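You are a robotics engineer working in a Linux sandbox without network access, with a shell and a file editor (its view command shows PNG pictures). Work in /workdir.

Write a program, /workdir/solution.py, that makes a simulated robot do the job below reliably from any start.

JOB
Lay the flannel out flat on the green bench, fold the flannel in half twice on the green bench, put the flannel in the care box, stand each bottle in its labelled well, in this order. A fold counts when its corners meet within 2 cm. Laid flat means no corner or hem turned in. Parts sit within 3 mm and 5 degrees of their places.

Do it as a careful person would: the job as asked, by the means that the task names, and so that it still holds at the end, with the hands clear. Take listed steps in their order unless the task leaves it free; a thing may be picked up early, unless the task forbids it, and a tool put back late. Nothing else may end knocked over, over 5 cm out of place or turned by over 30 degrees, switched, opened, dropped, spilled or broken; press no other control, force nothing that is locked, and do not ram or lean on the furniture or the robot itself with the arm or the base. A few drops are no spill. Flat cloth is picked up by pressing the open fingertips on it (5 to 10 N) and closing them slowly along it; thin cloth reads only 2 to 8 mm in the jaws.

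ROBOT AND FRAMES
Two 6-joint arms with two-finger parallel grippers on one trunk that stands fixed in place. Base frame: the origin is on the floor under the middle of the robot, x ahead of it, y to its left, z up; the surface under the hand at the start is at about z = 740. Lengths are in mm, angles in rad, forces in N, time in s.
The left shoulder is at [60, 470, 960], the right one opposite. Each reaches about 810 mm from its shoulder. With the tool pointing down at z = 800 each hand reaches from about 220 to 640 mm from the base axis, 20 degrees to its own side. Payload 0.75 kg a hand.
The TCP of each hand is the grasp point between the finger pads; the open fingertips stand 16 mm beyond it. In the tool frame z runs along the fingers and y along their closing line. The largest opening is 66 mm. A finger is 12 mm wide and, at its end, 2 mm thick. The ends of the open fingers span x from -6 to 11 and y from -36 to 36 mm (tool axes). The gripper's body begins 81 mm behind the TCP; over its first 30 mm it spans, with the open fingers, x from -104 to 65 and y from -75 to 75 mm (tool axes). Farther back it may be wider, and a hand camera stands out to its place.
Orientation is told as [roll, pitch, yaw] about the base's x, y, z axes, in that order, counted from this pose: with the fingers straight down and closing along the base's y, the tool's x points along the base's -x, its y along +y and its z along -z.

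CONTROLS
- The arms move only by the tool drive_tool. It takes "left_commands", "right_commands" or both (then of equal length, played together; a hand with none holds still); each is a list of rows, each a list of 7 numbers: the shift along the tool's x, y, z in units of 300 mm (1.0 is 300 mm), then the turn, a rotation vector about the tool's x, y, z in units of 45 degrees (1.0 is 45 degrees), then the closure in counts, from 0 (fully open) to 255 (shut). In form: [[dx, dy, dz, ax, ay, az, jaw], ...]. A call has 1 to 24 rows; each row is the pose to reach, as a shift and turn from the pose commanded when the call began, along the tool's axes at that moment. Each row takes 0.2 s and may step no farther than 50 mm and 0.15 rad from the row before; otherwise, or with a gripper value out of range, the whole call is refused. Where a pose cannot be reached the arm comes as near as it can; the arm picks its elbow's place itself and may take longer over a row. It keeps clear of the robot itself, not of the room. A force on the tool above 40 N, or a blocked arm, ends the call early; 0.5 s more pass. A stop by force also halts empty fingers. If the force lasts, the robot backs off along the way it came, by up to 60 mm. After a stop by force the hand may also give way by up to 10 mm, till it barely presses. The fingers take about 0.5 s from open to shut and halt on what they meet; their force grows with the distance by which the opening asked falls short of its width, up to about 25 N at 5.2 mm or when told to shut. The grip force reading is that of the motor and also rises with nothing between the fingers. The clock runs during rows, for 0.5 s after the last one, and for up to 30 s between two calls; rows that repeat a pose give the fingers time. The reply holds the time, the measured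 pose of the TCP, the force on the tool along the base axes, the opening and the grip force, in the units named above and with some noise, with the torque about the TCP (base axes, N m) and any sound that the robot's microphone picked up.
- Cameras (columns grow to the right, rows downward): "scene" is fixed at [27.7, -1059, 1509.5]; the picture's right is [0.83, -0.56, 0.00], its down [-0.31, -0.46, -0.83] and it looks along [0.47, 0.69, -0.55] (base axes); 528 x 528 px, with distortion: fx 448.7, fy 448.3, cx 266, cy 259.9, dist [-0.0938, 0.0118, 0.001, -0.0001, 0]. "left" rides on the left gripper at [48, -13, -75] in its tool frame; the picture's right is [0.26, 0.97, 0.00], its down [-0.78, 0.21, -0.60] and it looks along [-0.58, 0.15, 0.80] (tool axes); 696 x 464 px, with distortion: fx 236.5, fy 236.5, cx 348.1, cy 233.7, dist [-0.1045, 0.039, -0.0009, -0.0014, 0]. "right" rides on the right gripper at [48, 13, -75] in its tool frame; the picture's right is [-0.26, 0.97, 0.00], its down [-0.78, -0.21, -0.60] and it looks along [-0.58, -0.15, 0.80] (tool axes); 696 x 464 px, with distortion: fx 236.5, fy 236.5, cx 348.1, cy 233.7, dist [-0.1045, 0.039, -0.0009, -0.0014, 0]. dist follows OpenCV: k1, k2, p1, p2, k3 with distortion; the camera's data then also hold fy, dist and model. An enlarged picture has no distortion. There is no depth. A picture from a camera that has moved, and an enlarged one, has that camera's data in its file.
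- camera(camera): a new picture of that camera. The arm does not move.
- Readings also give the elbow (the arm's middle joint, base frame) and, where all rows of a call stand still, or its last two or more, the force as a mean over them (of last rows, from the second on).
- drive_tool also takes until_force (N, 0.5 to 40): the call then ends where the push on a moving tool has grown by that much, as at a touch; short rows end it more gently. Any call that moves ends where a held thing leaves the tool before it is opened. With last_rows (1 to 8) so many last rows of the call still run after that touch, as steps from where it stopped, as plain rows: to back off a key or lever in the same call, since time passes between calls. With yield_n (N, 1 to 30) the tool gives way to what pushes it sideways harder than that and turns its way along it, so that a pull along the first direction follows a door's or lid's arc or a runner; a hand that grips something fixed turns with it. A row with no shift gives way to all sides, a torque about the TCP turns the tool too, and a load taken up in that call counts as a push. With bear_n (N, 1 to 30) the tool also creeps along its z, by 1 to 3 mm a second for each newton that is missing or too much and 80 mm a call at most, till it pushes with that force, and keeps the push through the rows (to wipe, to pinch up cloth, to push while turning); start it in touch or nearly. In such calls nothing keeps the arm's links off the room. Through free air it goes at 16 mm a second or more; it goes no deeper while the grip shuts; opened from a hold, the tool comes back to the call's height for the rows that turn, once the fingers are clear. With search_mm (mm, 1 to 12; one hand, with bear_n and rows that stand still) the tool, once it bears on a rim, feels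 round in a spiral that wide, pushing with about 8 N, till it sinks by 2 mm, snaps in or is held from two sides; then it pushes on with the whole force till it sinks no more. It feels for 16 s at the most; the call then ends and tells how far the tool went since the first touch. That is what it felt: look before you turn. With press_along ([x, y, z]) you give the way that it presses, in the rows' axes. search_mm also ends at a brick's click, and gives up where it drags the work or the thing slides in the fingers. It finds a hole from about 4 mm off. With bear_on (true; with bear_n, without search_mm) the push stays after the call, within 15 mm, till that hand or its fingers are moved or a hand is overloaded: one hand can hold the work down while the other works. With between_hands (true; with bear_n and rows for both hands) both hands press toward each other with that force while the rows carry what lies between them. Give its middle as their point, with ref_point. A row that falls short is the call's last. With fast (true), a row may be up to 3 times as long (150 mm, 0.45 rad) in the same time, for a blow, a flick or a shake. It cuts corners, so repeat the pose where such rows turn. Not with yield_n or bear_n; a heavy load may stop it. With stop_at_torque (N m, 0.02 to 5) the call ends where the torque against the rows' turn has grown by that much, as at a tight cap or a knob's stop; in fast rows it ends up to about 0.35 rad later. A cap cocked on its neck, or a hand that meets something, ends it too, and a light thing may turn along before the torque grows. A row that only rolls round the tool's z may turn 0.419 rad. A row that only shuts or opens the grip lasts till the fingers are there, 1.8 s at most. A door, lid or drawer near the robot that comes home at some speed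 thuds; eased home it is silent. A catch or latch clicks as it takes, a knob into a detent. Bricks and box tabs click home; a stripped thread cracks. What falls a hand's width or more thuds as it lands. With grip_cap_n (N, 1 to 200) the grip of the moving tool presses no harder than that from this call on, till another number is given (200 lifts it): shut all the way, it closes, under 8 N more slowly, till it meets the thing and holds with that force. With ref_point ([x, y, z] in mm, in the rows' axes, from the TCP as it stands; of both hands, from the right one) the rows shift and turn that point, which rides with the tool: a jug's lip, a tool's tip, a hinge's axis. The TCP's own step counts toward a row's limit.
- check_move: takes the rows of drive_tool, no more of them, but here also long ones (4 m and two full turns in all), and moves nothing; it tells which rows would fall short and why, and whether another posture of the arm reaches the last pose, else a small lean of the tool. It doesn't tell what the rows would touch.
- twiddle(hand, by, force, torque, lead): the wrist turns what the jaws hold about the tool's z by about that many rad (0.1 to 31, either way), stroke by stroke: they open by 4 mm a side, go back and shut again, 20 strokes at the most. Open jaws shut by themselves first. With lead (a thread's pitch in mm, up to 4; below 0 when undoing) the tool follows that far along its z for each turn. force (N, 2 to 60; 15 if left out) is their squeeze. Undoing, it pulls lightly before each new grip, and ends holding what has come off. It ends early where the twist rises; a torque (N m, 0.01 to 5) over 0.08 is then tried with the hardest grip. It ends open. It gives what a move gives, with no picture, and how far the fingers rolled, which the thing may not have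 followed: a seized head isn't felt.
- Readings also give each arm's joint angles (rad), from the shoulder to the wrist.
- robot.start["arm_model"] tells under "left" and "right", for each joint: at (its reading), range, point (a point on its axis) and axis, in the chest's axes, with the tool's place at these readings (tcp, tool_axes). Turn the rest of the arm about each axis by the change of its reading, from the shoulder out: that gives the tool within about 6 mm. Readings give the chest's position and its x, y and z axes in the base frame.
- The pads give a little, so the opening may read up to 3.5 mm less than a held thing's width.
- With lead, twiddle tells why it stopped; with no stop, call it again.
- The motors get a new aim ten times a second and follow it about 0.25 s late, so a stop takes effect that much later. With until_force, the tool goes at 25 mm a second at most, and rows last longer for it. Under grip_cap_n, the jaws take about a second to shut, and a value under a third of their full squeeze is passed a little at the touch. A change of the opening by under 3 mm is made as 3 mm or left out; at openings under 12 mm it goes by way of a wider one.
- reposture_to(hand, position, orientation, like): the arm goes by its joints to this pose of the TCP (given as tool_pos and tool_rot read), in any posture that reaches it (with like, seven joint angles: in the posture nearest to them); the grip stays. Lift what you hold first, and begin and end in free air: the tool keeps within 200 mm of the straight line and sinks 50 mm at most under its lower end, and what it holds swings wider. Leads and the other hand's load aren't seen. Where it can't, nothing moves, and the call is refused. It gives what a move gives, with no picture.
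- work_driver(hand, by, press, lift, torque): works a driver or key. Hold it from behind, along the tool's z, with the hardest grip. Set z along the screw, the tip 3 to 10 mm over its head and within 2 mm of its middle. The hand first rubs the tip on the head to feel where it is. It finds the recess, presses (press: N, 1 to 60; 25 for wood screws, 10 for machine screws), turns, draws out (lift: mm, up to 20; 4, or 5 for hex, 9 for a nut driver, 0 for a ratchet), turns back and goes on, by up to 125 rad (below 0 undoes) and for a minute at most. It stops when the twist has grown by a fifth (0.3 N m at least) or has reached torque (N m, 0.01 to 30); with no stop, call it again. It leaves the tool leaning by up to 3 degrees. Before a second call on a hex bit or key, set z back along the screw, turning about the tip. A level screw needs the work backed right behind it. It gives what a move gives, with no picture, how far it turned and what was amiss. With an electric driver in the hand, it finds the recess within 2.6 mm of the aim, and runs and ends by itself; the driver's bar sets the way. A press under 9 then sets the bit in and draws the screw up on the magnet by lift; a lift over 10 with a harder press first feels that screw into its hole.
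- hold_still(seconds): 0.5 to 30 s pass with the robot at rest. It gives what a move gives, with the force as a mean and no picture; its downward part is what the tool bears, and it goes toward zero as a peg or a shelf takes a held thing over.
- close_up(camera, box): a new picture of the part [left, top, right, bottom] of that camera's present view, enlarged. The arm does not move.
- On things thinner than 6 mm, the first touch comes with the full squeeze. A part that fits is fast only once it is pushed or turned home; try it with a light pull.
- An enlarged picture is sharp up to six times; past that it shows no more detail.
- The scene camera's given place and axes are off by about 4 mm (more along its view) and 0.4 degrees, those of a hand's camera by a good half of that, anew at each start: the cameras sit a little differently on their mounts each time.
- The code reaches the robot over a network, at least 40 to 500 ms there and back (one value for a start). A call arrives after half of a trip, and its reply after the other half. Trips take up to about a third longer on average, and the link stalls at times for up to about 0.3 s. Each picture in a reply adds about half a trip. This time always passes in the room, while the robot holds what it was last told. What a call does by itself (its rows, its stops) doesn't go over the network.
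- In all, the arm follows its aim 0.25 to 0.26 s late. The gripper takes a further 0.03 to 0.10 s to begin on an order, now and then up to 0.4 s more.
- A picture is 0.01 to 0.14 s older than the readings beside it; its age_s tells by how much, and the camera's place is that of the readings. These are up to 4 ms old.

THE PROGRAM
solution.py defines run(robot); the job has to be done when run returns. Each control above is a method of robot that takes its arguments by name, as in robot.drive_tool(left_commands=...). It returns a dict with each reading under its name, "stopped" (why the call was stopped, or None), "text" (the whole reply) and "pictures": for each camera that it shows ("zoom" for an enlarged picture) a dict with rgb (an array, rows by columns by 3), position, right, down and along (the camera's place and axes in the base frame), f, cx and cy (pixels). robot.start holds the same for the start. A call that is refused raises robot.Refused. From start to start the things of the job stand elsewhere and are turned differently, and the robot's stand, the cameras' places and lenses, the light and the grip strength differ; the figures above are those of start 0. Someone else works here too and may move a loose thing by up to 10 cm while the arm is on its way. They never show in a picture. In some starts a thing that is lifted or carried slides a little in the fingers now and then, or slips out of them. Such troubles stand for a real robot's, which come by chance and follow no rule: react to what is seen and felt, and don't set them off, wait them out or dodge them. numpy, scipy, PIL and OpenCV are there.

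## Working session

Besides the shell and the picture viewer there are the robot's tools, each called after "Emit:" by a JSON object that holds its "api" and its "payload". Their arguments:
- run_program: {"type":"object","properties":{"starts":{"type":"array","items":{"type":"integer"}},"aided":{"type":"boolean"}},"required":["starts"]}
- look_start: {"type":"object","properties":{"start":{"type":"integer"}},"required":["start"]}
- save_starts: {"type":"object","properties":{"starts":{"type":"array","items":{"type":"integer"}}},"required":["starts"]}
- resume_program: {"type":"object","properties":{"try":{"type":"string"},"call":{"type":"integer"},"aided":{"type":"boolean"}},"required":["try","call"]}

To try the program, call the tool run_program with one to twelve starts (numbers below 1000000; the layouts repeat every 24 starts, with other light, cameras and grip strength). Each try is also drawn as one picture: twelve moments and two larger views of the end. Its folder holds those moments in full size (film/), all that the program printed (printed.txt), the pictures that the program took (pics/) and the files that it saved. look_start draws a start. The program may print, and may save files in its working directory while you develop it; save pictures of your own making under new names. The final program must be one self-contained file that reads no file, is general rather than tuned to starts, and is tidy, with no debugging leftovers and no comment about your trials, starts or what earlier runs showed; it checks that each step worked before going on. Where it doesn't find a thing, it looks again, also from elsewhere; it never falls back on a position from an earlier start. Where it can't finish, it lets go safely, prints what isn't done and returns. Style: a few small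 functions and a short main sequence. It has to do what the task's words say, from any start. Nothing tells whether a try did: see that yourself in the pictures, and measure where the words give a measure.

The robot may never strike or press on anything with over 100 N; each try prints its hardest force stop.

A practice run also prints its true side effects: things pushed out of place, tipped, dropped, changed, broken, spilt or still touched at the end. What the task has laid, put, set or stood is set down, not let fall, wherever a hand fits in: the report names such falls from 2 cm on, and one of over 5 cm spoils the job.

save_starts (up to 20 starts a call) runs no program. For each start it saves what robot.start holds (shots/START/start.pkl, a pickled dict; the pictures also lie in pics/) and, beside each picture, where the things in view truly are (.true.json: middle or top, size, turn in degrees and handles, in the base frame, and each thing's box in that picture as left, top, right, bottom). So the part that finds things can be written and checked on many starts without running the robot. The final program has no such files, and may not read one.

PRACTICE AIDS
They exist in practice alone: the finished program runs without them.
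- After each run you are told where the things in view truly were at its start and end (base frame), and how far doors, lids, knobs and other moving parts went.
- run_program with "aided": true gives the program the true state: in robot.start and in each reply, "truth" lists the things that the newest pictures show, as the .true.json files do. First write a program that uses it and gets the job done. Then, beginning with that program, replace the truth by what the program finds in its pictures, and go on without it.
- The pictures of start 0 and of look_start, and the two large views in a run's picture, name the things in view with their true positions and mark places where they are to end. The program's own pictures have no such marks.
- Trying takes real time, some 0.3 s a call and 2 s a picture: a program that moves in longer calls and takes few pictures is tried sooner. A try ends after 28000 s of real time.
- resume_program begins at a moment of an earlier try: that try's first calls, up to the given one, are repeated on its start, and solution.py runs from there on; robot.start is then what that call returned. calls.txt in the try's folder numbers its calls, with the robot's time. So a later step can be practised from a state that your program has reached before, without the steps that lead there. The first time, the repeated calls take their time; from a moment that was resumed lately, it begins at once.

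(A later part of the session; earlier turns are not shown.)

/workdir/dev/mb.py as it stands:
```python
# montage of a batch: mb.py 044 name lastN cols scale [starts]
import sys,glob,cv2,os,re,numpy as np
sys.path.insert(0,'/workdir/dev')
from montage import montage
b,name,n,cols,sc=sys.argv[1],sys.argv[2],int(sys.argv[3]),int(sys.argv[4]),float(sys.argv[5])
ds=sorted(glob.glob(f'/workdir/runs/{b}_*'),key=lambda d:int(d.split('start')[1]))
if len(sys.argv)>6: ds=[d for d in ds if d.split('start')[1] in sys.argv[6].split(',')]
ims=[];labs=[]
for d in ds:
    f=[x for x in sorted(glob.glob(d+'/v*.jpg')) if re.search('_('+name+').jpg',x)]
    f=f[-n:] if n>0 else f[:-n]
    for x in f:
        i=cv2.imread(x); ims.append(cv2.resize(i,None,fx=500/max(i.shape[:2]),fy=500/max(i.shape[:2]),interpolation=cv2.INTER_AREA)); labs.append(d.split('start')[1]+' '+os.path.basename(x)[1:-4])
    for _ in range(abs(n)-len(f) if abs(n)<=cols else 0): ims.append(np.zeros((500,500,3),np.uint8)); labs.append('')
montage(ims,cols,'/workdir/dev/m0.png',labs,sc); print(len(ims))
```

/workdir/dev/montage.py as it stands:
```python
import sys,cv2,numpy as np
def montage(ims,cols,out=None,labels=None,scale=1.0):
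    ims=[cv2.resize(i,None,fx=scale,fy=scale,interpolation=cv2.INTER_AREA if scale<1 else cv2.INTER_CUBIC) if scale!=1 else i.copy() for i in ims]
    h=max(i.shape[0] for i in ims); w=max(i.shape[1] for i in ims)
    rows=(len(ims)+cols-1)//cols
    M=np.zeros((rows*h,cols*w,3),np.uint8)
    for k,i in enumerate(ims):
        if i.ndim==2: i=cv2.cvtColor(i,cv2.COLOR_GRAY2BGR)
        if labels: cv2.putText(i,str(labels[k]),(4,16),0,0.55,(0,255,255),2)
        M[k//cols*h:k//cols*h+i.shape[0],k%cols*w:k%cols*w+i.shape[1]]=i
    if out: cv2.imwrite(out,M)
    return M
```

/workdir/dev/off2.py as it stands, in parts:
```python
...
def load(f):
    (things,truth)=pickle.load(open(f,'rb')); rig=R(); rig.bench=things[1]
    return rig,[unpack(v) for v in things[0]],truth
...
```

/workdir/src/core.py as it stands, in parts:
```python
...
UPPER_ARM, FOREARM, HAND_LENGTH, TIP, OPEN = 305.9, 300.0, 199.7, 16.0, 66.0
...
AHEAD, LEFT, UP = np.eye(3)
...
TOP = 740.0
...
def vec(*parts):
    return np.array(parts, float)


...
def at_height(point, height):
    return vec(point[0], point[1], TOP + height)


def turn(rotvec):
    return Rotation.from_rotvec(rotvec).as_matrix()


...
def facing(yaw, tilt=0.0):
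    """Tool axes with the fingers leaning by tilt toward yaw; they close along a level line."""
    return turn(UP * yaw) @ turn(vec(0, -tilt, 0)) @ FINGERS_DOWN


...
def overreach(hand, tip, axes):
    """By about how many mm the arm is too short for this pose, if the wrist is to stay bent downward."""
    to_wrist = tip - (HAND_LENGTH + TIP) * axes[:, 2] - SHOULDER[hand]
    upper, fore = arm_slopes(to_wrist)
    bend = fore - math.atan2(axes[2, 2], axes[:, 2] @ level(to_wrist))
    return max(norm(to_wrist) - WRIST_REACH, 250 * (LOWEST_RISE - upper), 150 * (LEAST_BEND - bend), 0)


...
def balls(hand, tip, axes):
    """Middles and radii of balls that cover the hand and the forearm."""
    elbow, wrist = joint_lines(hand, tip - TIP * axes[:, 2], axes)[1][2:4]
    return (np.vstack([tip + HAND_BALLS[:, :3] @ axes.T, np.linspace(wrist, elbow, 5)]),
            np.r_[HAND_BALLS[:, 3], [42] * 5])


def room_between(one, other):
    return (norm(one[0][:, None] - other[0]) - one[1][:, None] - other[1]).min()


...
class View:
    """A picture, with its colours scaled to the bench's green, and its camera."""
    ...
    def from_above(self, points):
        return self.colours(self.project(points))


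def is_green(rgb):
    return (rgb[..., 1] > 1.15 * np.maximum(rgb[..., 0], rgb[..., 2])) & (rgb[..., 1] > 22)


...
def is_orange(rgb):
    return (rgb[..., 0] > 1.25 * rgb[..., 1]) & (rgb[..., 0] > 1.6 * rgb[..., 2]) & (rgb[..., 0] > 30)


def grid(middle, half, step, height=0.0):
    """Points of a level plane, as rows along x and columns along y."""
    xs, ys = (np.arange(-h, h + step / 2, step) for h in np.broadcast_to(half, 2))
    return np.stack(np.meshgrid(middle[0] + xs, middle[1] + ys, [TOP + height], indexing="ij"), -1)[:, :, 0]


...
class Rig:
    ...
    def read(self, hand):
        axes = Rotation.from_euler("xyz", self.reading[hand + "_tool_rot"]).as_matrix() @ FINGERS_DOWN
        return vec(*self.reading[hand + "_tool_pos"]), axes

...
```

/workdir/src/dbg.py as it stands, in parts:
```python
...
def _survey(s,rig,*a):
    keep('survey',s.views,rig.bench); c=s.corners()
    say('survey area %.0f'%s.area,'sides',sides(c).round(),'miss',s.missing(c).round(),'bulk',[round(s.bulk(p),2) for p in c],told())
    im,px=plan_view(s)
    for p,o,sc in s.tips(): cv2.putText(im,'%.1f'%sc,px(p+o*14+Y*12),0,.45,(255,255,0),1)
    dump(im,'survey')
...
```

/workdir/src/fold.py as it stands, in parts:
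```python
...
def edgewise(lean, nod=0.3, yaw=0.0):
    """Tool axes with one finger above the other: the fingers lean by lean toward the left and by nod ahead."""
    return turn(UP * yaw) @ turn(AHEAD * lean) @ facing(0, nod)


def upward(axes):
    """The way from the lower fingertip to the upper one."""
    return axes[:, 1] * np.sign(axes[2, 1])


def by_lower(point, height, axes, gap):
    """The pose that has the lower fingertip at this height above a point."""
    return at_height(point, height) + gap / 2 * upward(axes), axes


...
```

```bash
cd /workdir; python3 dev/mb.py 067 'trouble' 1 2 1.6 25,37; cat runs/067_start25/printed.txt | head; ls runs/067_start25/pics | tail -5; cat runs/067_start25/calls.txt | sed -n 176,200p | tr '\n' ';'
```

```text
2
376_zoom.png
377_zoom.json
377_zoom.png
379_zoom.json
379_zoom.png
176 242.6 s drive_tool;177 244.9 s drive_tool;178 244.9 s close_up;179 246.9 s drive_tool;180 247.9 s drive_tool;181 249.1 s drive_tool;182 249.9 s drive_tool;183 251.3 s drive_tool;184 253.1 s drive_tool;185 253.8 s drive_tool;186 254.6 s drive_tool;187 255.3 s drive_tool;188 256.1 s drive_tool;189 256.9 s drive_tool;190 263.0 s drive_tool;191 264.6 s drive_tool;192 265.9 s drive_tool;193 267.3 s drive_tool;194 271.7 s drive_tool;195 273.6 s drive_tool;196 274.4 s drive_tool;197 275.1 s drive_tool;198 276.8 s drive_tool;199 276.8 s close_up;200 278.1 s drive_tool;
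```

View /workdir/dev/m0.png

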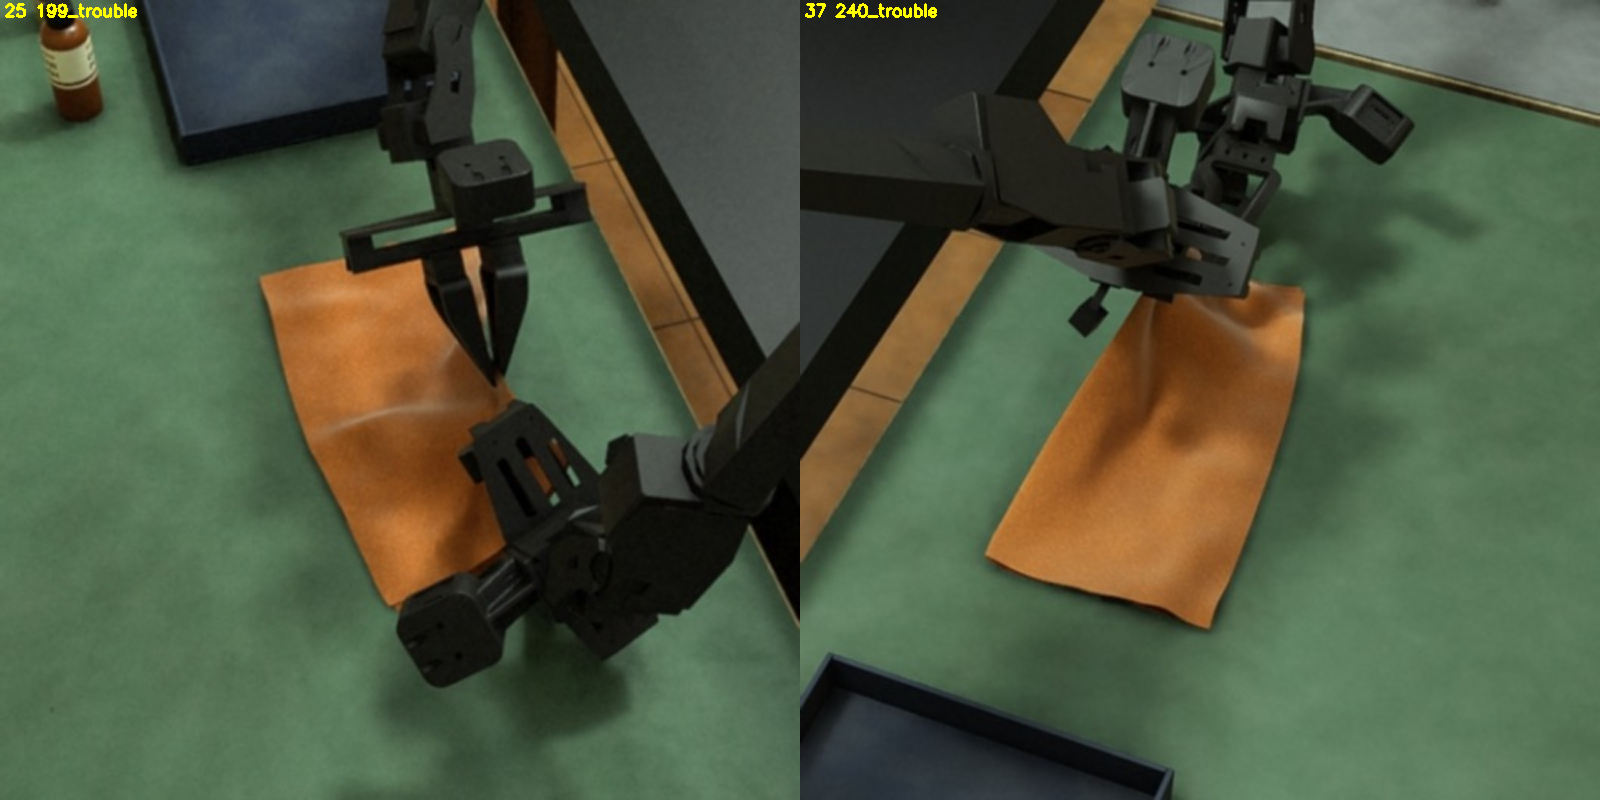

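```bash
cd /workdir; cat src/core.py src/cloth.py src/fold.py > /tmp/m.py; python3 - <<'E'
import sys; sys.path.insert(0,'/tmp')
from m import *
end=vec(325,160,TOP+22)
hem, axes = at_height(end + vec(16, -16, 0), 36), turn(0.7 * LEFT) @ edgewise(-1.1, 0.4)
slide = [(hem,axes)]+[by_lower(end + vec(x, -3, 0), height, turn(swing * LEFT) @ edgewise(-0.95), OPEN) for x, height, swing in ((21, 8, 0.3), (56, 7, 0), (85, 6, 0))]
astride=facing(math.pi/2,.7); ridge=at_height(end + vec(6, -70, 0), 40)
for (t,a),h in zip(slide,(75,62,48,36)):
    pts={'rail+':(0,75,-97),'rail-':(0,-75,-97),'far':(-104,0,-97),'far2':(-104,25,-127),'far3':(-104,-25,-127),'cam':(65,0,-97),'f+':(0,36,0),'f-':(0,-36,0)}
    print({k:round((t+a@vec(*p))[2]-TOP) for k,p in pts.items()}, round(room_between(balls('left',t,a),balls('right',at_height(ridge,h),astride))), overreach('left',t,a))
    up=t+33*upward(a); print('   upper tip',(up-end).round(),'lower',(t-33*upward(a)-end).round(),'right',(at_height(ridge,h)-end).round())
E
python3 dev/mb.py 067 'survey' -11 11 0.33 24,28,31,36,40,41,42,33
```

```text
{'rail+': 40, 'rail-': 142, 'far': 44, 'far2': 44, 'far3': 78, 'cam': 121, 'f+': 11, 'f-': 61} 53 65.33324398652377
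   upper tip [ 35. -31.  36.] lower [-3. -1. -8.] right [  6. -70.  53.]
{'rail+': 35, 'rail-': 152, 'far': 81, 'far2': 80, 'far3': 119, 'cam': 101, 'f+': 6, 'f-': 62} 44 69.62677540362495
   upper tip [ 37. -41.  37.] lower [ 21.  -3. -14.] right [  6. -70.  40.]
{'rail+': 27, 'rail-': 149, 'far': 106, 'far2': 102, 'far3': 143, 'cam': 77, 'f+': 5, 'f-': 63} 48 107.21870676361435
   upper tip [ 56. -41.  39.] lower [ 56.  -3. -15.] right [  6. -70.  26.]
{'rail+': 26, 'rail-': 148, 'far': 105, 'far2': 101, 'far3': 142, 'cam': 76, 'f+': 4, 'f-': 62} 64 95.15860163005837
   upper tip [ 85. -41.  38.] lower [ 85.  -3. -16.] right [  6. -70.  14.]
88
```

View /workdir/dev/m0.png

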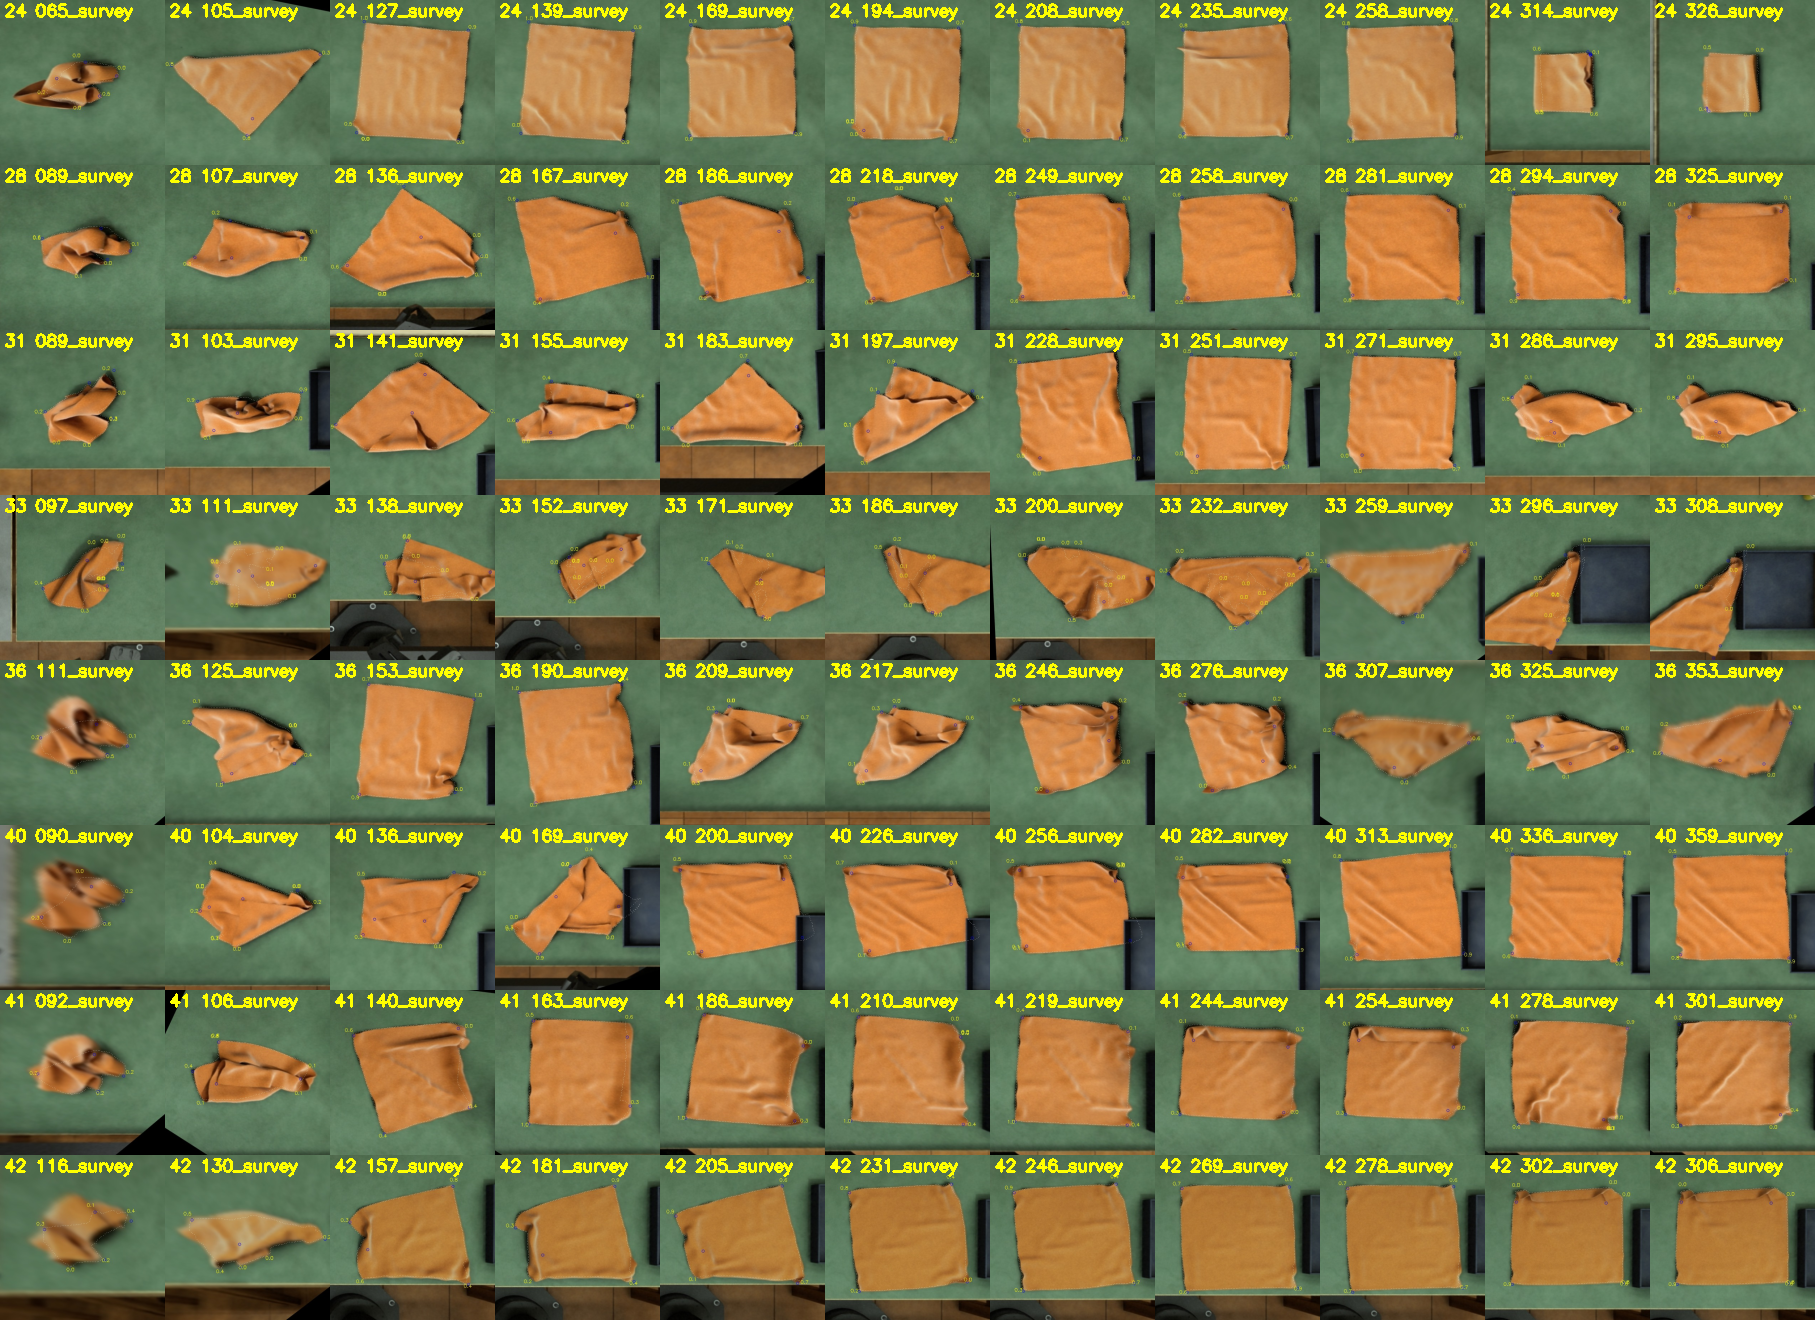

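```bash
cd /workdir; for s in 33 36 40; do echo == $s; sed -n '/survey area/,/\] FLAT/p' runs/067_start$s/log.txt | grep -v WRIST | sed -E 's/ r=[0-9]+//; s/bulk \[[^]]*\] //' | cut -c1-175 | head -60; done
```

```text
== 33
[97 t=144] survey area 18002 sides [ 79. 296. 124. 195.] miss [ 2. 36. 27.  6.] [[532, 371, 741], [522, 273, 741], [460, 315, 741], [453, 494, 742]] open 0.25 top 803.0
[97 t=144] pair None
[102 t=158] pinch True 38 [('l', [455.0, 469.0], 2.4, 'd', 7)]
[102 t=158] trail left
[111 t=180] survey area 15140 sides [152. 140. 131. 141.] miss [ 3.  3. 19. 55.] [[452, 159, 741], [452, 258, 741], [466, 197, 764], [481, -17, 745]] open 0.39 top 768.0
[111 t=180] pair [([437.0, 254.0], 'no', 'end', 0.0, 'c1'), ([388.0, 62.0], 'no', 'end', 0.65, 'c0')]
[116 t=195] pinch True 38 [('l', [439.0, 232.0], 4.1, 'd', 23)]
[122 t=209] STOP stopped in row 20 (right hand): the held thing left the tool; the commanded pose is now the measured one
[123 t=211] pinch True 38 [('r', [421.0, 29.0], 2.0, 'd', 63)]
[123 t=211] lay
[124 t=215] stretch from 173
[129 t=222] stretched to 231 [4.1, 2.0] [10.0, -6.8, 2.1] [14.0, 12.1, 4.6]
[138 t=243] survey area 12028 sides [189. 196.  78.  88.] miss [10.  5.  1.  5.] [[472, 127, 741], [407, 191, 741], [358, 105, 768], [384, -104, 746]] open 0.4 top 772.0
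[143 t=258] pinch True 38 [('l', [310.0, -29.0], 8.8, 'd', 101)]
[143 t=258] trail left
[152 t=280] survey area 5533 sides [ 39. 120.  58.  60.] miss [ 61. 100.   3.   2.] [[471, 135, 747], [431, 162, 742], [449, 94, 769], [494, -10, 757]] open 0.27 top 782.0
[152 t=280] pair None
[157 t=296] STOP stopped in row 20 (left hand): the held thing left the tool; the commanded pose is now the measured one
[158 t=302] pinch True 38 [('l', [422.0, 55.0], 2.4, 'd', 26)]
[158 t=302] trail left
[171 t=329] survey area 16099 sides [733. 845.  71. 184.] miss [ 17. 685.   8.   3.] [[514, 322, 741], [365, 170, 741], [478, -5, 776], [467, 177, 751]] open 0.42 top 776.0
[171 t=329] pair None
[176 t=343] pinch True 38 [('l', [515.0, 295.0], 2.7, 'd', 6)]
[176 t=343] trail left
[177 t=347] STOP stopped in row 11 (left hand): the held thing left the tool; the commanded pose is now the measured one
[177 t=347] TROUBLE stopped in row 11 (left hand): the held thing left the tool; the commanded pose is now the measured one
[177 t=347] put_down [0.0, 66.0]
[186 t=356] survey area 7524 sides [ 28. 201. 155. 172.] miss [ 8. 13. 71. 11.] [[526, 291, 741], [363, 170, 741], [477, -5, 775], [473, 191, 746]] open 0.41 top 775.0
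[186 t=356] pair None
[191 t=370] pinch True 38 [('l', [526.0, 284.0], 10.5, 'd', 11)]
[191 t=370] trail left
[200 t=392] survey area 29639 sides [219. 296. 149. 203.] miss [ 4. 54. 45. 17.] [[471, -54, 758], [406, 67, 749], [526, 286, 775], [357, 161, 779]] open 0.52 top 792.0
[200 t=392] pair [([527.0, 281.0], 'true', 'end', 0.0, 'c2'), ([403.0, 8.0], 'no', 'end', 0.35, 'c1')]
[206 t=408] pinch True 38 [('l', [526.0, 257.0], 2.0, 'd', 20)]
[211 t=423] pinch True 38 [('r', [427.0, -28.0], 2.0, 'd', 48)]
[211 t=423] lay
[212 t=428] stretch from 254
[219 t=436] stretched to 340 [2.0, 2.0] [14.3, -8.1, 4.1] [12.2, 10.6, 3.6]
[232 t=461] survey area 31838 sides [ 87. 420. 272. 265.] miss [27.  9. 42. 37.] [[613, -121, 741], [444, 60, 749], [597, 247, 741], [460, 27, 762]] open 0.49 top 762.0
[232 t=461] pair [([602.0, 245.0], 'true', 'end', 0.25, 'c2'), ([583.0, -85.0], 'no', 'end', 0.55, 'c0')]
[237 t=476] pinch True 38 [('l', [605.0, 221.0], 2.4, 'd', 14)]
[244 t=493] pinch True 38 [('r', [611.0, -116.0], 2.0, 'd', 3)]
[244 t=493] lay
[245 t=497] stretch from 295
[250 t=503] stretched to 355 [2.4, 2.0] [13.5, -7.0, 5.4] [13.8, 11.0, 4.8]
[259 t=524] survey area 41994 sides [241. 424. 260.  59.] miss [ 4. 13. 17. 10.] [[628, -87, 745], [453, 49, 749], [589, 294, 741], [430, 86, 758]] open 0.47 top 762.0
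[259 t=524] pair [([595.0, 293.0], 'true', 'end', 0.05, 'c2'), ([457.0, 40.0], 'true', 'end', 0.75, 'c1')]
[264 t=539] pinch True 38 [('l', [589.0, 266.0], 2.0, 'd', 14)]
[270 t=560] pinch False 38 [('r', [475.0, 49.0], 0.0, 'd', 9)]
[277 t=591] pinch True 52 [('r', [479.0, 49.0], 3.7, 'd', 6)]
[277 t=591] lay
[278 t=596] stretch from 196
[282 t=601] stretched to 242 [2.0, 3.4] [11.4, -7.4, 2.1] [12.7, 12.8, 4.1]
[296 t=628] survey area 7168 sides [ 82. 702. 714.  92.] miss [ 19.  11. 646.   2.] [[557, -115, 753], [319, -93, 747], [325, 190, 746], [285, -74, 750]] open 0.44 top 774.0
[298 t=633] TROUBLE the flannel is no longer where it was
[298 t=633] put_down [66.0, 66.0]
[308 t=644] survey area 5393 sides [ 33. 132.  86. 152.] miss [12.  8.  3.  6.] [[557, -115, 753], [319, -93, 747], [325, 190, 746], [285, -74, 750]] open 0.44 top 774.0
[309 t=644] FLAT [[557, -115, 753], [319, -93, 747], [325, 190, 746], [285, -74, 750]] open 0.44 top 774.0 [39, 239, 267, 275, 283, 383]
[321 t=662] survey area 13754 sides [243.   4.  18. 228.] miss [236.   2.   1.   9.] [[557, -115, 753], [319, -93, 747], [325, 190, 746], [285, -74, 750]] open 0.44 top 774.0
[322 t=668] TEXT right hand out of reach, approached as far as the arm can: row 13 (row 13: the arm is stretched; short by 5.0 mm and 0.017 rad) | left joints allow a turn abo
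== 36
[111 t=169] survey area 20527 sides [126. 190. 129. 206.] miss [21. 10. 22.  8.] [[521, 176, 741], [460, 90, 741], [436, 146, 742], [483, 332, 741]] open 0.24 top 821.0
[111 t=169] pair None
[116 t=184] pinch True 38 [('l', [484.0, 110.0], 7.8, 'd', 21)]
[116 t=184] trail left
[125 t=211] survey area 40133 sides [177. 241. 240. 241.] miss [28. 29. 30.  1.] [[317, 143, 743], [371, -57, 742], [343, 118, 747], [482, 234, 741]] open 0.44 top 777.0
[125 t=211] pair [([319.0, 145.0], 'true', 'end', 0.0, 'c0'), ([394.0, -82.0], 'no', 'end', 0.0, 'c1')]
[130 t=226] pinch True 38 [('l', [331.0, 124.0], 1.6, 'd', 9)]
[135 t=240] pinch True 38 [('r', [403.0, -61.0], 2.0, 'd', 29)]
[135 t=240] lay
[136 t=244] stretch from 146
[145 t=255] stretched to 258 [1.6, 1.6] [0.9, -3.3, -3.3] [12.7, 9.7, 3.4]
[153 t=276] survey area 86152 sides [293. 300. 320. 267.] miss [15.  6.  6.  6.] [[281, 144, 745], [287, -123, 762], [547, -176, 741], [589, 118, 741]] open 0.93 top 763.0
[153 t=276] pair [([589.0, 116.0], 'true', 'end', 0.45, 'c3'), ([547.0, -176.0], 'true', 'end', 0.1, 'c2')]
[159 t=291] pinch True 38 [('l', [577.0, 98.0], 2.0, 'd', 14)]
[162 t=297] TEXT right hand out of reach, approached as far as the arm can: row 2 (row 2: joint 2 at its end (1 is at the shoulder); short by 4.0 mm and 0.0 rad) | right joint
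[163 t=298] TEXT right hand out of reach, approached as far as the arm can: row 2 (row 2: joint 2 at its end (1 is at the shoulder); short by 20.0 mm and 0.0 rad) | right join
[165 t=300] TEXT right hand out of reach, approached as far as the arm can: row 1 (row 1: joint 2 at its end (1 is at the shoulder); short by 4.0 mm and 0.017 rad) | right joi
[167 t=303] TEXT right hand out of reach, approached as far as the arm can: row 1 (row 1: joint 2 at its end (1 is at the shoulder); short by 7.0 mm and 0.0 rad) | right joint
[168 t=305] TEXT right hand out of reach, approached as far as the arm can: row 5 (row 5: joint 2 at its end (1 is at the shoulder); short by 0.0 mm and 0.0 rad) | right joint
[168 t=305] pinch False 38 [('r', [569.0, -136.0], 37.8, 'd', 23)]
[175 t=325] pinch True 52 [('r', [538.0, -136.0], 2.3, 'd', 29)]
[175 t=325] lay
[176 t=329] stretch from 180
[180 t=334] stretched to 220 [2.0, 2.3] [11.6, -10.4, 2.7] [12.8, 11.6, 4.3]
[190 t=358] survey area 88495 sides [294. 294. 316. 292.] miss [20.  8.  2.  9.] [[312, 107, 747], [356, -166, 763], [644, -133, 746], [621, 154, 742]] open 0.95 top 763.0
[190 t=358] pair None
[196 t=374] pinch True 38 [('l', [605.0, 130.0], 2.0, 'd', 11)]
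[196 t=374] trail left
[209 t=400] survey area 37879 sides [163. 224. 241. 241.] miss [36.  8.  9. 31.] [[479, 187, 741], [315, 230, 741], [494, 151, 741], [443, -19, 743]] open 0.43 top 784.0
[217 t=407] survey area 37791 sides [160. 226. 240. 243.] miss [36.  8. 11. 31.] [[479, 187, 741], [315, 230, 741], [494, 151, 741], [443, -19, 743]] open 0.43 top 784.0
[217 t=407] pair [([478.0, 190.0], 'true', 'end', 0.0, 'c0'), ([451.0, -50.0], 'no', 'end', 0.2, 'c3')]
[222 t=421] pinch True 38 [('l', [464.0, 172.0], 3.5, 'd', 13)]
[227 t=433] pinch True 38 [('r', [442.0, -25.0], 2.7, 'd', 19)]
[227 t=433] lay
[228 t=438] stretch from 143
[236 t=447] stretched to 245 [2.0, 2.3] [12.1, -9.8, 3.6] [12.8, 9.6, 3.0]
[246 t=470] survey area 56369 sides [197. 284. 262. 225.] miss [22.  5.  9. 22.] [[599, 138, 766], [365, 64, 769], [506, -109, 741], [571, -117, 770]] open 0.61 top 772.0
[246 t=470] pair [([607.0, 139.0], 'true', 'end', 0.6, 'c0'), ([605.0, -137.0], 'no', 'end', 0.45, 'c3')]
[255 t=490] pinch True 38 [('l', [599.0, 116.0], 8.6, 'd', 11)]
[261 t=504] pinch True 38 [('r', [601.0, -125.0], 3.5, 'd', 29)]
[261 t=504] lay
[262 t=508] stretch from 188
[266 t=513] stretched to 233 [5.1, 3.5] [13.6, -10.6, 2.8] [14.4, 11.4, 4.4]
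[276 t=536] survey area 55910 sides [185. 288. 271. 223.] miss [10. 10. 15. 21.] [[608, 142, 758], [367, 68, 767], [449, -73, 741], [546, -105, 767]] open 0.6 top 775.0
[276 t=536] pair [([619.0, 142.0], 'true', 'end', 0.45, 'c0'), ([433.0, -143.0], 'no', 'end', 0.0, 'c2')]
[285 t=556] pinch True 38 [('l', [605.0, 121.0], 4.7, 'd', 7)]
[290 t=569] pinch True 38 [('r', [443.0, -121.0], 4.3, 'd', 48)]
[290 t=569] lay
[291 t=574] stretch from 234
[297 t=581] stretched to 311 [3.9, 3.9] [12.9, -9.5, 3.9] [14.8, 10.2, 4.4]
[307 t=604] survey area 40464 sides [236. 418. 110. 254.] miss [38. 42. 15. 48.] [[596, 161, 753], [463, -39, 768], [570, -216, 763], [501, -8, 743]] open 0.44 top 768.0
[316 t=623] pinch True 38 [('l', [602.0, 143.0], 2.7, 'd', 5)]
[316 t=623] trail left
[325 t=646] survey area 34486 sides [105. 326. 170. 310.] miss [56.  5. 55. 40.] [[425, -30, 762], [380, 99, 741], [440, 255, 741], [429, 178, 769]] open 0.38 top 769.0
[325 t=646] pair [([497.0, 256.0], 'no', 'end', 0.0, 'c2'), ([416.0, -56.0], 'no', 'end', 0.2, 'c0')]
[330 t=660] pinch True 38 [('l', [485.0, 233.0], 2.0, 'd', 40)]
[335 t=673] pinch True 38 [('r', [427.0, -34.0], 3.9, 'd', 13)]
[335 t=673] lay
[336 t=677] stretch from 216
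[343 t=686] stretched to 306 [2.0, 3.5] [12.5, -7.9, 3.0] [13.7, 9.5, 5.4]
== 40
[90 t=118] survey area 21748 sides [127. 195. 121. 198.] miss [13.  8. 13. 16.] [[471, 359, 741], [432, 270, 745], [371, 322, 747], [386, 498, 741]] open 0.23 top 806.0
[90 t=118] pair None
[95 t=130] pinch True 38 [('l', [380.0, 475.0], 2.4, 'd', 20)]
[95 t=130] trail left
[104 t=150] survey area 38468 sides [252. 308. 176. 125.] miss [ 4. 12.  7. 35.] [[415, 261, 760], [404, 286, 748], [438, 167, 747], [462, 14, 762]] open 0.43 top 768.0
[104 t=150] pair [([522.0, 244.0], 'no', 'end', 0.0, 'c0'), ([425.0, -29.0], 'no', 'end', 0.3, 'c3')]
[109 t=164] pinch True 38 [('l', [507.0, 226.0], 10.1, 'd', 86)]
[118 t=179] pinch True 38 [('r', [429.0, -8.0], 7.7, 'd', 47)]
[118 t=179] lay
[119 t=184] stretch from 190
[126 t=191] stretched to 275 [9.8, 1.4] [7.3, -7.0, -0.2] [12.5, 11.4, 4.0]
[136 t=213] survey area 47540 sides [202. 294. 169. 216.] miss [ 8. 16.  5.  6.] [[505, 171, 745], [462, 203, 749], [500, 31, 745], [636, -51, 742]] open 0.52 top 766.0
[136 t=213] pair [([618.0, 198.0], 'no', 'end', 0.3, 'c0'), ([438.0, -3.0], 'no', 'end', 0.4, 'c2')]
[144 t=230] pinch True 38 [('l', [602.0, 178.0], 4.2, 'd', 84)]
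[153 t=252] pinch True 38 [('r', [458.0, 4.0], 4.2, 'd', 64)]
[153 t=252] lay
[154 t=256] stretch from 180
[161 t=264] stretched to 269 [2.1, 3.1] [11.8, -7.5, 2.8] [13.3, 11.1, 3.5]
[169 t=282] survey area 43812 sides [197. 305. 176. 284.] miss [ 2.  4.  4. 85.] [[230, 117, 741], [389, 71, 741], [362, -104, 787], [474, 32, 741]] open 0.47 top 787.0
[169 t=282] pair [([228.0, 117.0], 'true', 'end', 0.0, 'c0'), ([503.0, -21.0], 'no', 'end', 0.3, 'c3')]
[174 t=296] pinch True 38 [('l', [249.0, 114.0], 2.1, 'd', 16)]
[183 t=311] pinch True 38 [('r', [479.0, -17.0], 4.5, 'd', 44)]
[183 t=311] lay
[184 t=316] stretch from 225
[190 t=322] stretched to 292 [1.8, 1.4] [14.7, -10.2, 4.5] [12.1, 11.8, 3.5]
[200 t=344] survey area 77452 sides [228. 300. 273. 339.] miss [14.  1.  8. 15.] [[597, 207, 761], [369, 147, 753], [408, -134, 764], [571, -82, 753]] open 0.8 top 765.0
[200 t=344] pair [([614.0, 205.0], 'no', 'end', 0.3, 'c0'), ([617.0, -87.0], 'no', 'end', 0.7, 'c3')]
[205 t=358] pinch True 38 [('l', [606.0, 187.0], 3.8, 'd', 0)]
[211 t=370] pinch True 38 [('r', [612.0, -56.0], 2.4, 'd', 37)]
[211 t=370] lay
[212 t=374] stretch from 192
[216 t=378] stretched to 239 [1.8, 2.1] [13.9, -9.1, 2.5] [13.5, 10.9, 3.4]
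[226 t=401] survey area 74524 sides [223. 299. 269. 320.] miss [ 2. 10. 12. 11.] [[596, 203, 759], [379, 153, 753], [415, -134, 754], [565, -75, 750]] open 0.79 top 766.0
[226 t=401] pair [([612.0, 223.0], 'no', 'end', 0.25, 'c0'), ([609.0, -77.0], 'no', 'end', 0.7, 'c3')]
[234 t=417] pinch True 38 [('l', [606.0, 201.0], 2.4, 'd', 19)]
[241 t=430] pinch True 38 [('r', [612.0, -51.0], 3.5, 'd', 34)]
[241 t=430] lay
[242 t=435] stretch from 197
[246 t=439] stretched to 238 [2.4, 2.8] [13.0, -10.4, 4.6] [13.8, 11.9, 3.4]
[256 t=461] survey area 75231 sides [249. 279. 251. 345.] miss [16. 23.  4. 17.] [[608, 175, 780], [396, 155, 753], [412, -134, 764], [578, -93, 744]] open 0.78 top 780.0
[256 t=461] pair [([621.0, 190.0], 'no', 'end', 0.4, 'c0'), ([609.0, -99.0], 'no', 'end', 0.65, 'c3')]
[261 t=474] pinch True 38 [('l', [611.0, 169.0], 8.8, 'd', 15)]
[267 t=487] pinch True 38 [('r', [606.0, -77.0], 2.4, 'd', 18)]
[267 t=487] lay
[268 t=491] stretch from 193
[272 t=496] stretched to 237 [3.1, 2.4] [14.7, -10.2, 4.5] [13.4, 11.6, 2.7]
[282 t=518] survey area 74115 sides [247. 307. 238. 309.] miss [ 6. 17.  9. 12.] [[591, 206, 759], [406, 186, 753], [395, -112, 741], [593, -86, 749]] open 0.79 top 763.0
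[282 t=518] pair [([402.0, 199.0], 'true', 'end', 0.0, 'c1'), ([393.0, -110.0], 'true', 'end', 0.0, 'c2')]
[287 t=531] pinch True 38 [('l', [410.0, 178.0], 2.8, 'd', 15)]
[292 t=542] pinch False 38 [('r', [395.0, -86.0], 0.0, 'd', 15)]
[300 t=557] pinch True 52 [('r', [398.0, -78.0], 2.1, 'd', 1)]
[300 t=557] lay
[301 t=561] stretch from 197
[305 t=566] stretched to 245 [2.4, 2.1] [14.5, -9.9, 5.1] [13.6, 11.8, 4.4]
[313 t=585] survey area 89240 sides [297. 310. 281. 307.] miss [6. 1. 8. 5.] [[554, 219, 741], [290, 174, 752], [294, -125, 741], [585, -87, 741]] open 0.95 top 757.0
[313 t=585] pair [([275.0, 177.0], 'no', 'end', 0.0, 'c1'), ([294.0, -125.0], 'true', 'end', 0.0, 'c2')]
[318 t=598] pinch True 38 [('l', [287.0, 157.0], 4.5, 'd', 9)]
[323 t=609] pinch True 38 [('r', [296.0, -96.0], 1.4, 'd', 4)]
[323 t=609] lay
[324 t=613] stretch from 203
```

```bash
cd /workdir; grep -h CAL= runs/067_start*/log.txt | python3 -c "
import sys,numpy as np
np.set_printoptions(precision=3,suppress=True,linewidth=200)
for l in sys.stdin:
    c=eval(l.split('CAL=')[1]); print(np.array(c['error']['left'][:9]),np.array(c['error']['right'][:9]))
"; python3 - <<'E'
import pickle
s=pickle.load(open('/workdir/shots/0/start.pkl','rb'))
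print(s['arm_model']['right'])
E
grep -h "TEXT" runs/067_start36/log.txt | head -2 | cut -c1-400; cat dev/montage.py; ls dev
```

```text
[ 0.012  0.003  0.001 -0.041  0.006 -0.024 -3.169 -3.043  0.726] [-0.003  0.014  0.001  0.013 -0.012 -0.01  -5.402 -5.472  0.395]
[ 0.019  0.004  0.005 -0.063 -0.019  0.022 -1.179  3.359  0.967] [ 0.006  0.005  0.012 -0.023  0.008 -0.052  4.513 -0.148  1.897]
[ 0.019  0.001  0.007 -0.062  0.006 -0.048  9.574 -0.166  4.296] [ 0.     0.003 -0.001  0.     0.009 -0.023  9.339 -2.806  0.925]
[-0.018 -0.     0.008  0.056  0.032 -0.029  0.172  1.699 -0.023] [-0.003  0.007  0.011  0.014 -0.017  0.004 -6.175  1.66   2.146]
[-0.009  0.     0.011  0.027 -0.011 -0.04  -5.951  4.194  0.073] [ 0.002  0.01   0.004 -0.004  0.017 -0.014 -0.603  3.694  1.255]
[-0.024  0.002  0.018  0.076 -0.003 -0.009 11.044 -3.933  1.981] [ 0.003  0.    -0.008 -0.009  0.008 -0.011  4.845 -1.202 -0.253]
[-0.006  0.003  0.002  0.019 -0.039 -0.05  -8.24  -0.94   0.676] [ -0.011   0.003  -0.007   0.046  -0.051   0.047 -11.893  -4.313  -1.169]
[  0.015  -0.003   0.009  -0.05   -0.016  -0.046 -10.058   2.539   2.563] [-0.007  0.009  0.009  0.027  0.007  0.005 -4.993 -3.628  1.515]
[ 0.007  0.003 -0.004 -0.02   0.018  0.036 -3.195  3.834  0.657] [ 0.02   0.01  -0.014 -0.064  0.012  0.096 -5.811  3.768  0.89 ]
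[-0.021  0.006  0.004  0.062  0.015 -0.019  5.323 -0.274  1.402] [ 0.001  0.005  0.004  0.001 -0.043 -0.045 -5.324 -0.579  0.288]
[-0.008 -0.008  0.011  0.02   0.028  0.065 11.41   2.512 -0.221] [-0.002 -0.001 -0.003  0.005 -0.006  0.023  1.708  1.674  1.509]
[-0.021  0.002 -0.002  0.069  0.009 -0.004  2.347 -5.784  0.457] [ 0.012  0.009 -0.007 -0.037  0.002  0.046  1.984 -1.018  0.666]
{'at': [0.18309, -0.07889, 0.0, 1.61967, -0.00052, 1.61426, 0.18134], 'range': [[-3.05433, 3.05433], [-1.81514, 1.22173], [0.0, 0.0], [0.03491, 3.10669], [-3.05433, 3.05433], [-1.8326, 2.19911], [-3.05433, 3.05433]], 'point': [[60.0, -470.0, -48.0], [60.0, -470.0, 0.0], [60.0, -470.0, 0.0], [95.1, -463.5, 303.8], [291.7, -427.1, 309.7], [390.0, -408.9, 312.7], [388.6, -409.2, 208.0]], 'axis': [[0.0, 0.0, 1.0], [-0.182, 0.9833, 0.0], [0.0, 0.0, 0.0], [-0.182, 0.9833, 0.0], [0.9829, 0.1819, 0.0299], [-0.182, 0.9833, -0.0005], [-0.0132, -0.003, -0.9999]], 'slides': [False, False, False, False, False, False, False], 'tcp': [387.4, -409.5, 113.0], 'tool_axes': [[-0.9999, -0.0008, 0.0124], [-0.0008, 1.0, -0.003], [-0.0124, -0.003, -0.9999]]}
[162 t=297 r=483] TEXT right hand out of reach, approached as far as the arm can: row 2 (row 2: joint 2 at its end (1 is at the shoulder); short by 4.0 mm and 0.0 rad) | right joints allow a turn about the tool's z of: [2.269, -3.665]
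[163 t=298 r=486] TEXT right hand out of reach, approached as far as the arm can: row 2 (row 2: joint 2 at its end (1 is at the shoulder); short by 20.0 mm and 0.0 rad) | right joints allow a turn about the tool's z of: [2.269, -3.665]
import sys,cv2,numpy as np
def montage(ims,cols,out=None,labels=None,scale=1.0):
    ims=[cv2.resize(i,None,fx=scale,fy=scale,interpolation=cv2.INTER_AREA if scale<1 else cv2.INTER_CUBIC) if scale!=1 else i.copy() for i in ims]
    h=max(i.shape[0] for i in ims); w=max(i.shape[1] for i in ims)
    rows=(len(ims)+cols-1)//cols
    M=np.zeros((rows*h,cols*w,3),np.uint8)
    for k,i in enumerate(ims):
        if i.ndim==2: i=cv2.cvtColor(i,cv2.COLOR_GRAY2BGR)
        if labels: cv2.putText(i,str(labels[k]),(4,16),0,0.55,(0,255,255),2)
        M[k//cols*h:k//cols*h+i.shape[0],k%cols*w:k%cols*w+i.shape[1]]=i
    if out: cv2.imwrite(out,M)
    return M
a1.py
a10.py
a11.py
a2.py
a3.py
a4.py
a5.py
a6.py
a7.py
a8.py
a9.py
b1.py
cal.pkl
cal.py
cloth_v1.py
dbg_v1.py
e1.py
e10.py
e11.py
e12.py
e13.py
e14.py
e15.py
e16.py
e17.py
e18.py
e19.py
e2.py
e20.py
e21.py
e22.py
e23.py
e24.py
e25.py
e26.py
e27.py
e28.py
e29.py
e3.py
e30.py
e31.py
e32.py
e4.py
e5.py
e6.py
e7.py
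e8.py
e9.py
ears.py
f1.py
fl.py
g1.py
g10.py
g11.py
g12.py
g2.py
g3.py
g30.py
g31.py
g32.py
g33.py
g34.py
g4.py
g5.py
gl.py
kin.py
lib.py
lib2.py
m0.png
m1.png
mb.py
montage.py
mv.py
o20.py
off.py
off2.py
parts
t1.py
t2.py
t3.py
t4.py
t5.py
t6.py
t7.py
t8.py
tab.py
w1.py
wr.py
x.py
```

```bash
cd /workdir; cat > dev/lv.py <<'E'
# load kept surveys
import sys,pickle,glob,types,numpy as np,cv2,os
sys.path.insert(0,'/workdir/dev')
src=''.join(open(f'/workdir/src/{p}.py').read() for p in ('core','cloth','bottles','fold'))
exec(src,globals())
from montage import montage
np.set_printoptions(precision=2,suppress=True,linewidth=200,legacy='1.25')
def load(f):
    (vs,bench),truth=pickle.load(open(f,'rb'))
    views=[]
    for d in vs:
        v=View.__new__(View); v.__dict__.update(d); v.rgb=v.rgb.astype(np.float32); views.append(v)
    c=None
    try: c=eval([l for l in open(os.path.dirname(f)+'/log.txt') if 'CAL=' in l][0].split('CAL=')[1])
    except Exception: pass
    rig=types.SimpleNamespace(bench=bench,box=np.array(c['box']) if c else np.r_[bench+[-130,-264],0])
    return rig,views,truth
E
python3 - <<'E'
exec(open('/workdir/dev/lv.py').read())
ims=[]
for n in (111,152,296):
    rig,views,t=load(f'/workdir/runs/067_start33/k{n}_survey.pkl')
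    for v in views:
        g=grid(vec(450,100),260,1.3,1); rgb=v.from_above(g); print(n,v.camera,v.gain,np.median(rgb[is_orange(rgb)],0))
        im=np.clip(rgb,0,255).astype(np.uint8)[::-1,::-1,::-1].copy(); ims.append(im)
        m=np.zeros_like(im); m[is_green(rgb)[::-1,::-1]]=(0,200,0); m[is_orange(rgb)[::-1,::-1]]=(0,120,255); ims.append(m)
montage(ims,6,'/workdir/dev/m0.png',['']*18,0.7)
E
```

```text
111 left [0.45 0.52 0.51] [70.69 48.48 21.51]
111 right [0.88 0.99 1.02] [113.89  81.16  45.15]
111 scene [0.97 1.09 1.12] [115.39  77.11  40.36]
152 left [0.44 0.5  0.5 ] [70.93 48.82 21.83]
152 right [0.97 1.08 1.12] [101.16  68.78  35.84]
152 scene [0.96 1.09 1.11] [94.97 66.13 36.47]
296 left [0.45 0.51 0.51] [77.9  52.56 23.38]
296 right [0.88 0.98 1.01] [165.81 104.24  47.  ]
296 scene [0.98 1.11 1.14] [163.03  98.14  43.97]
```

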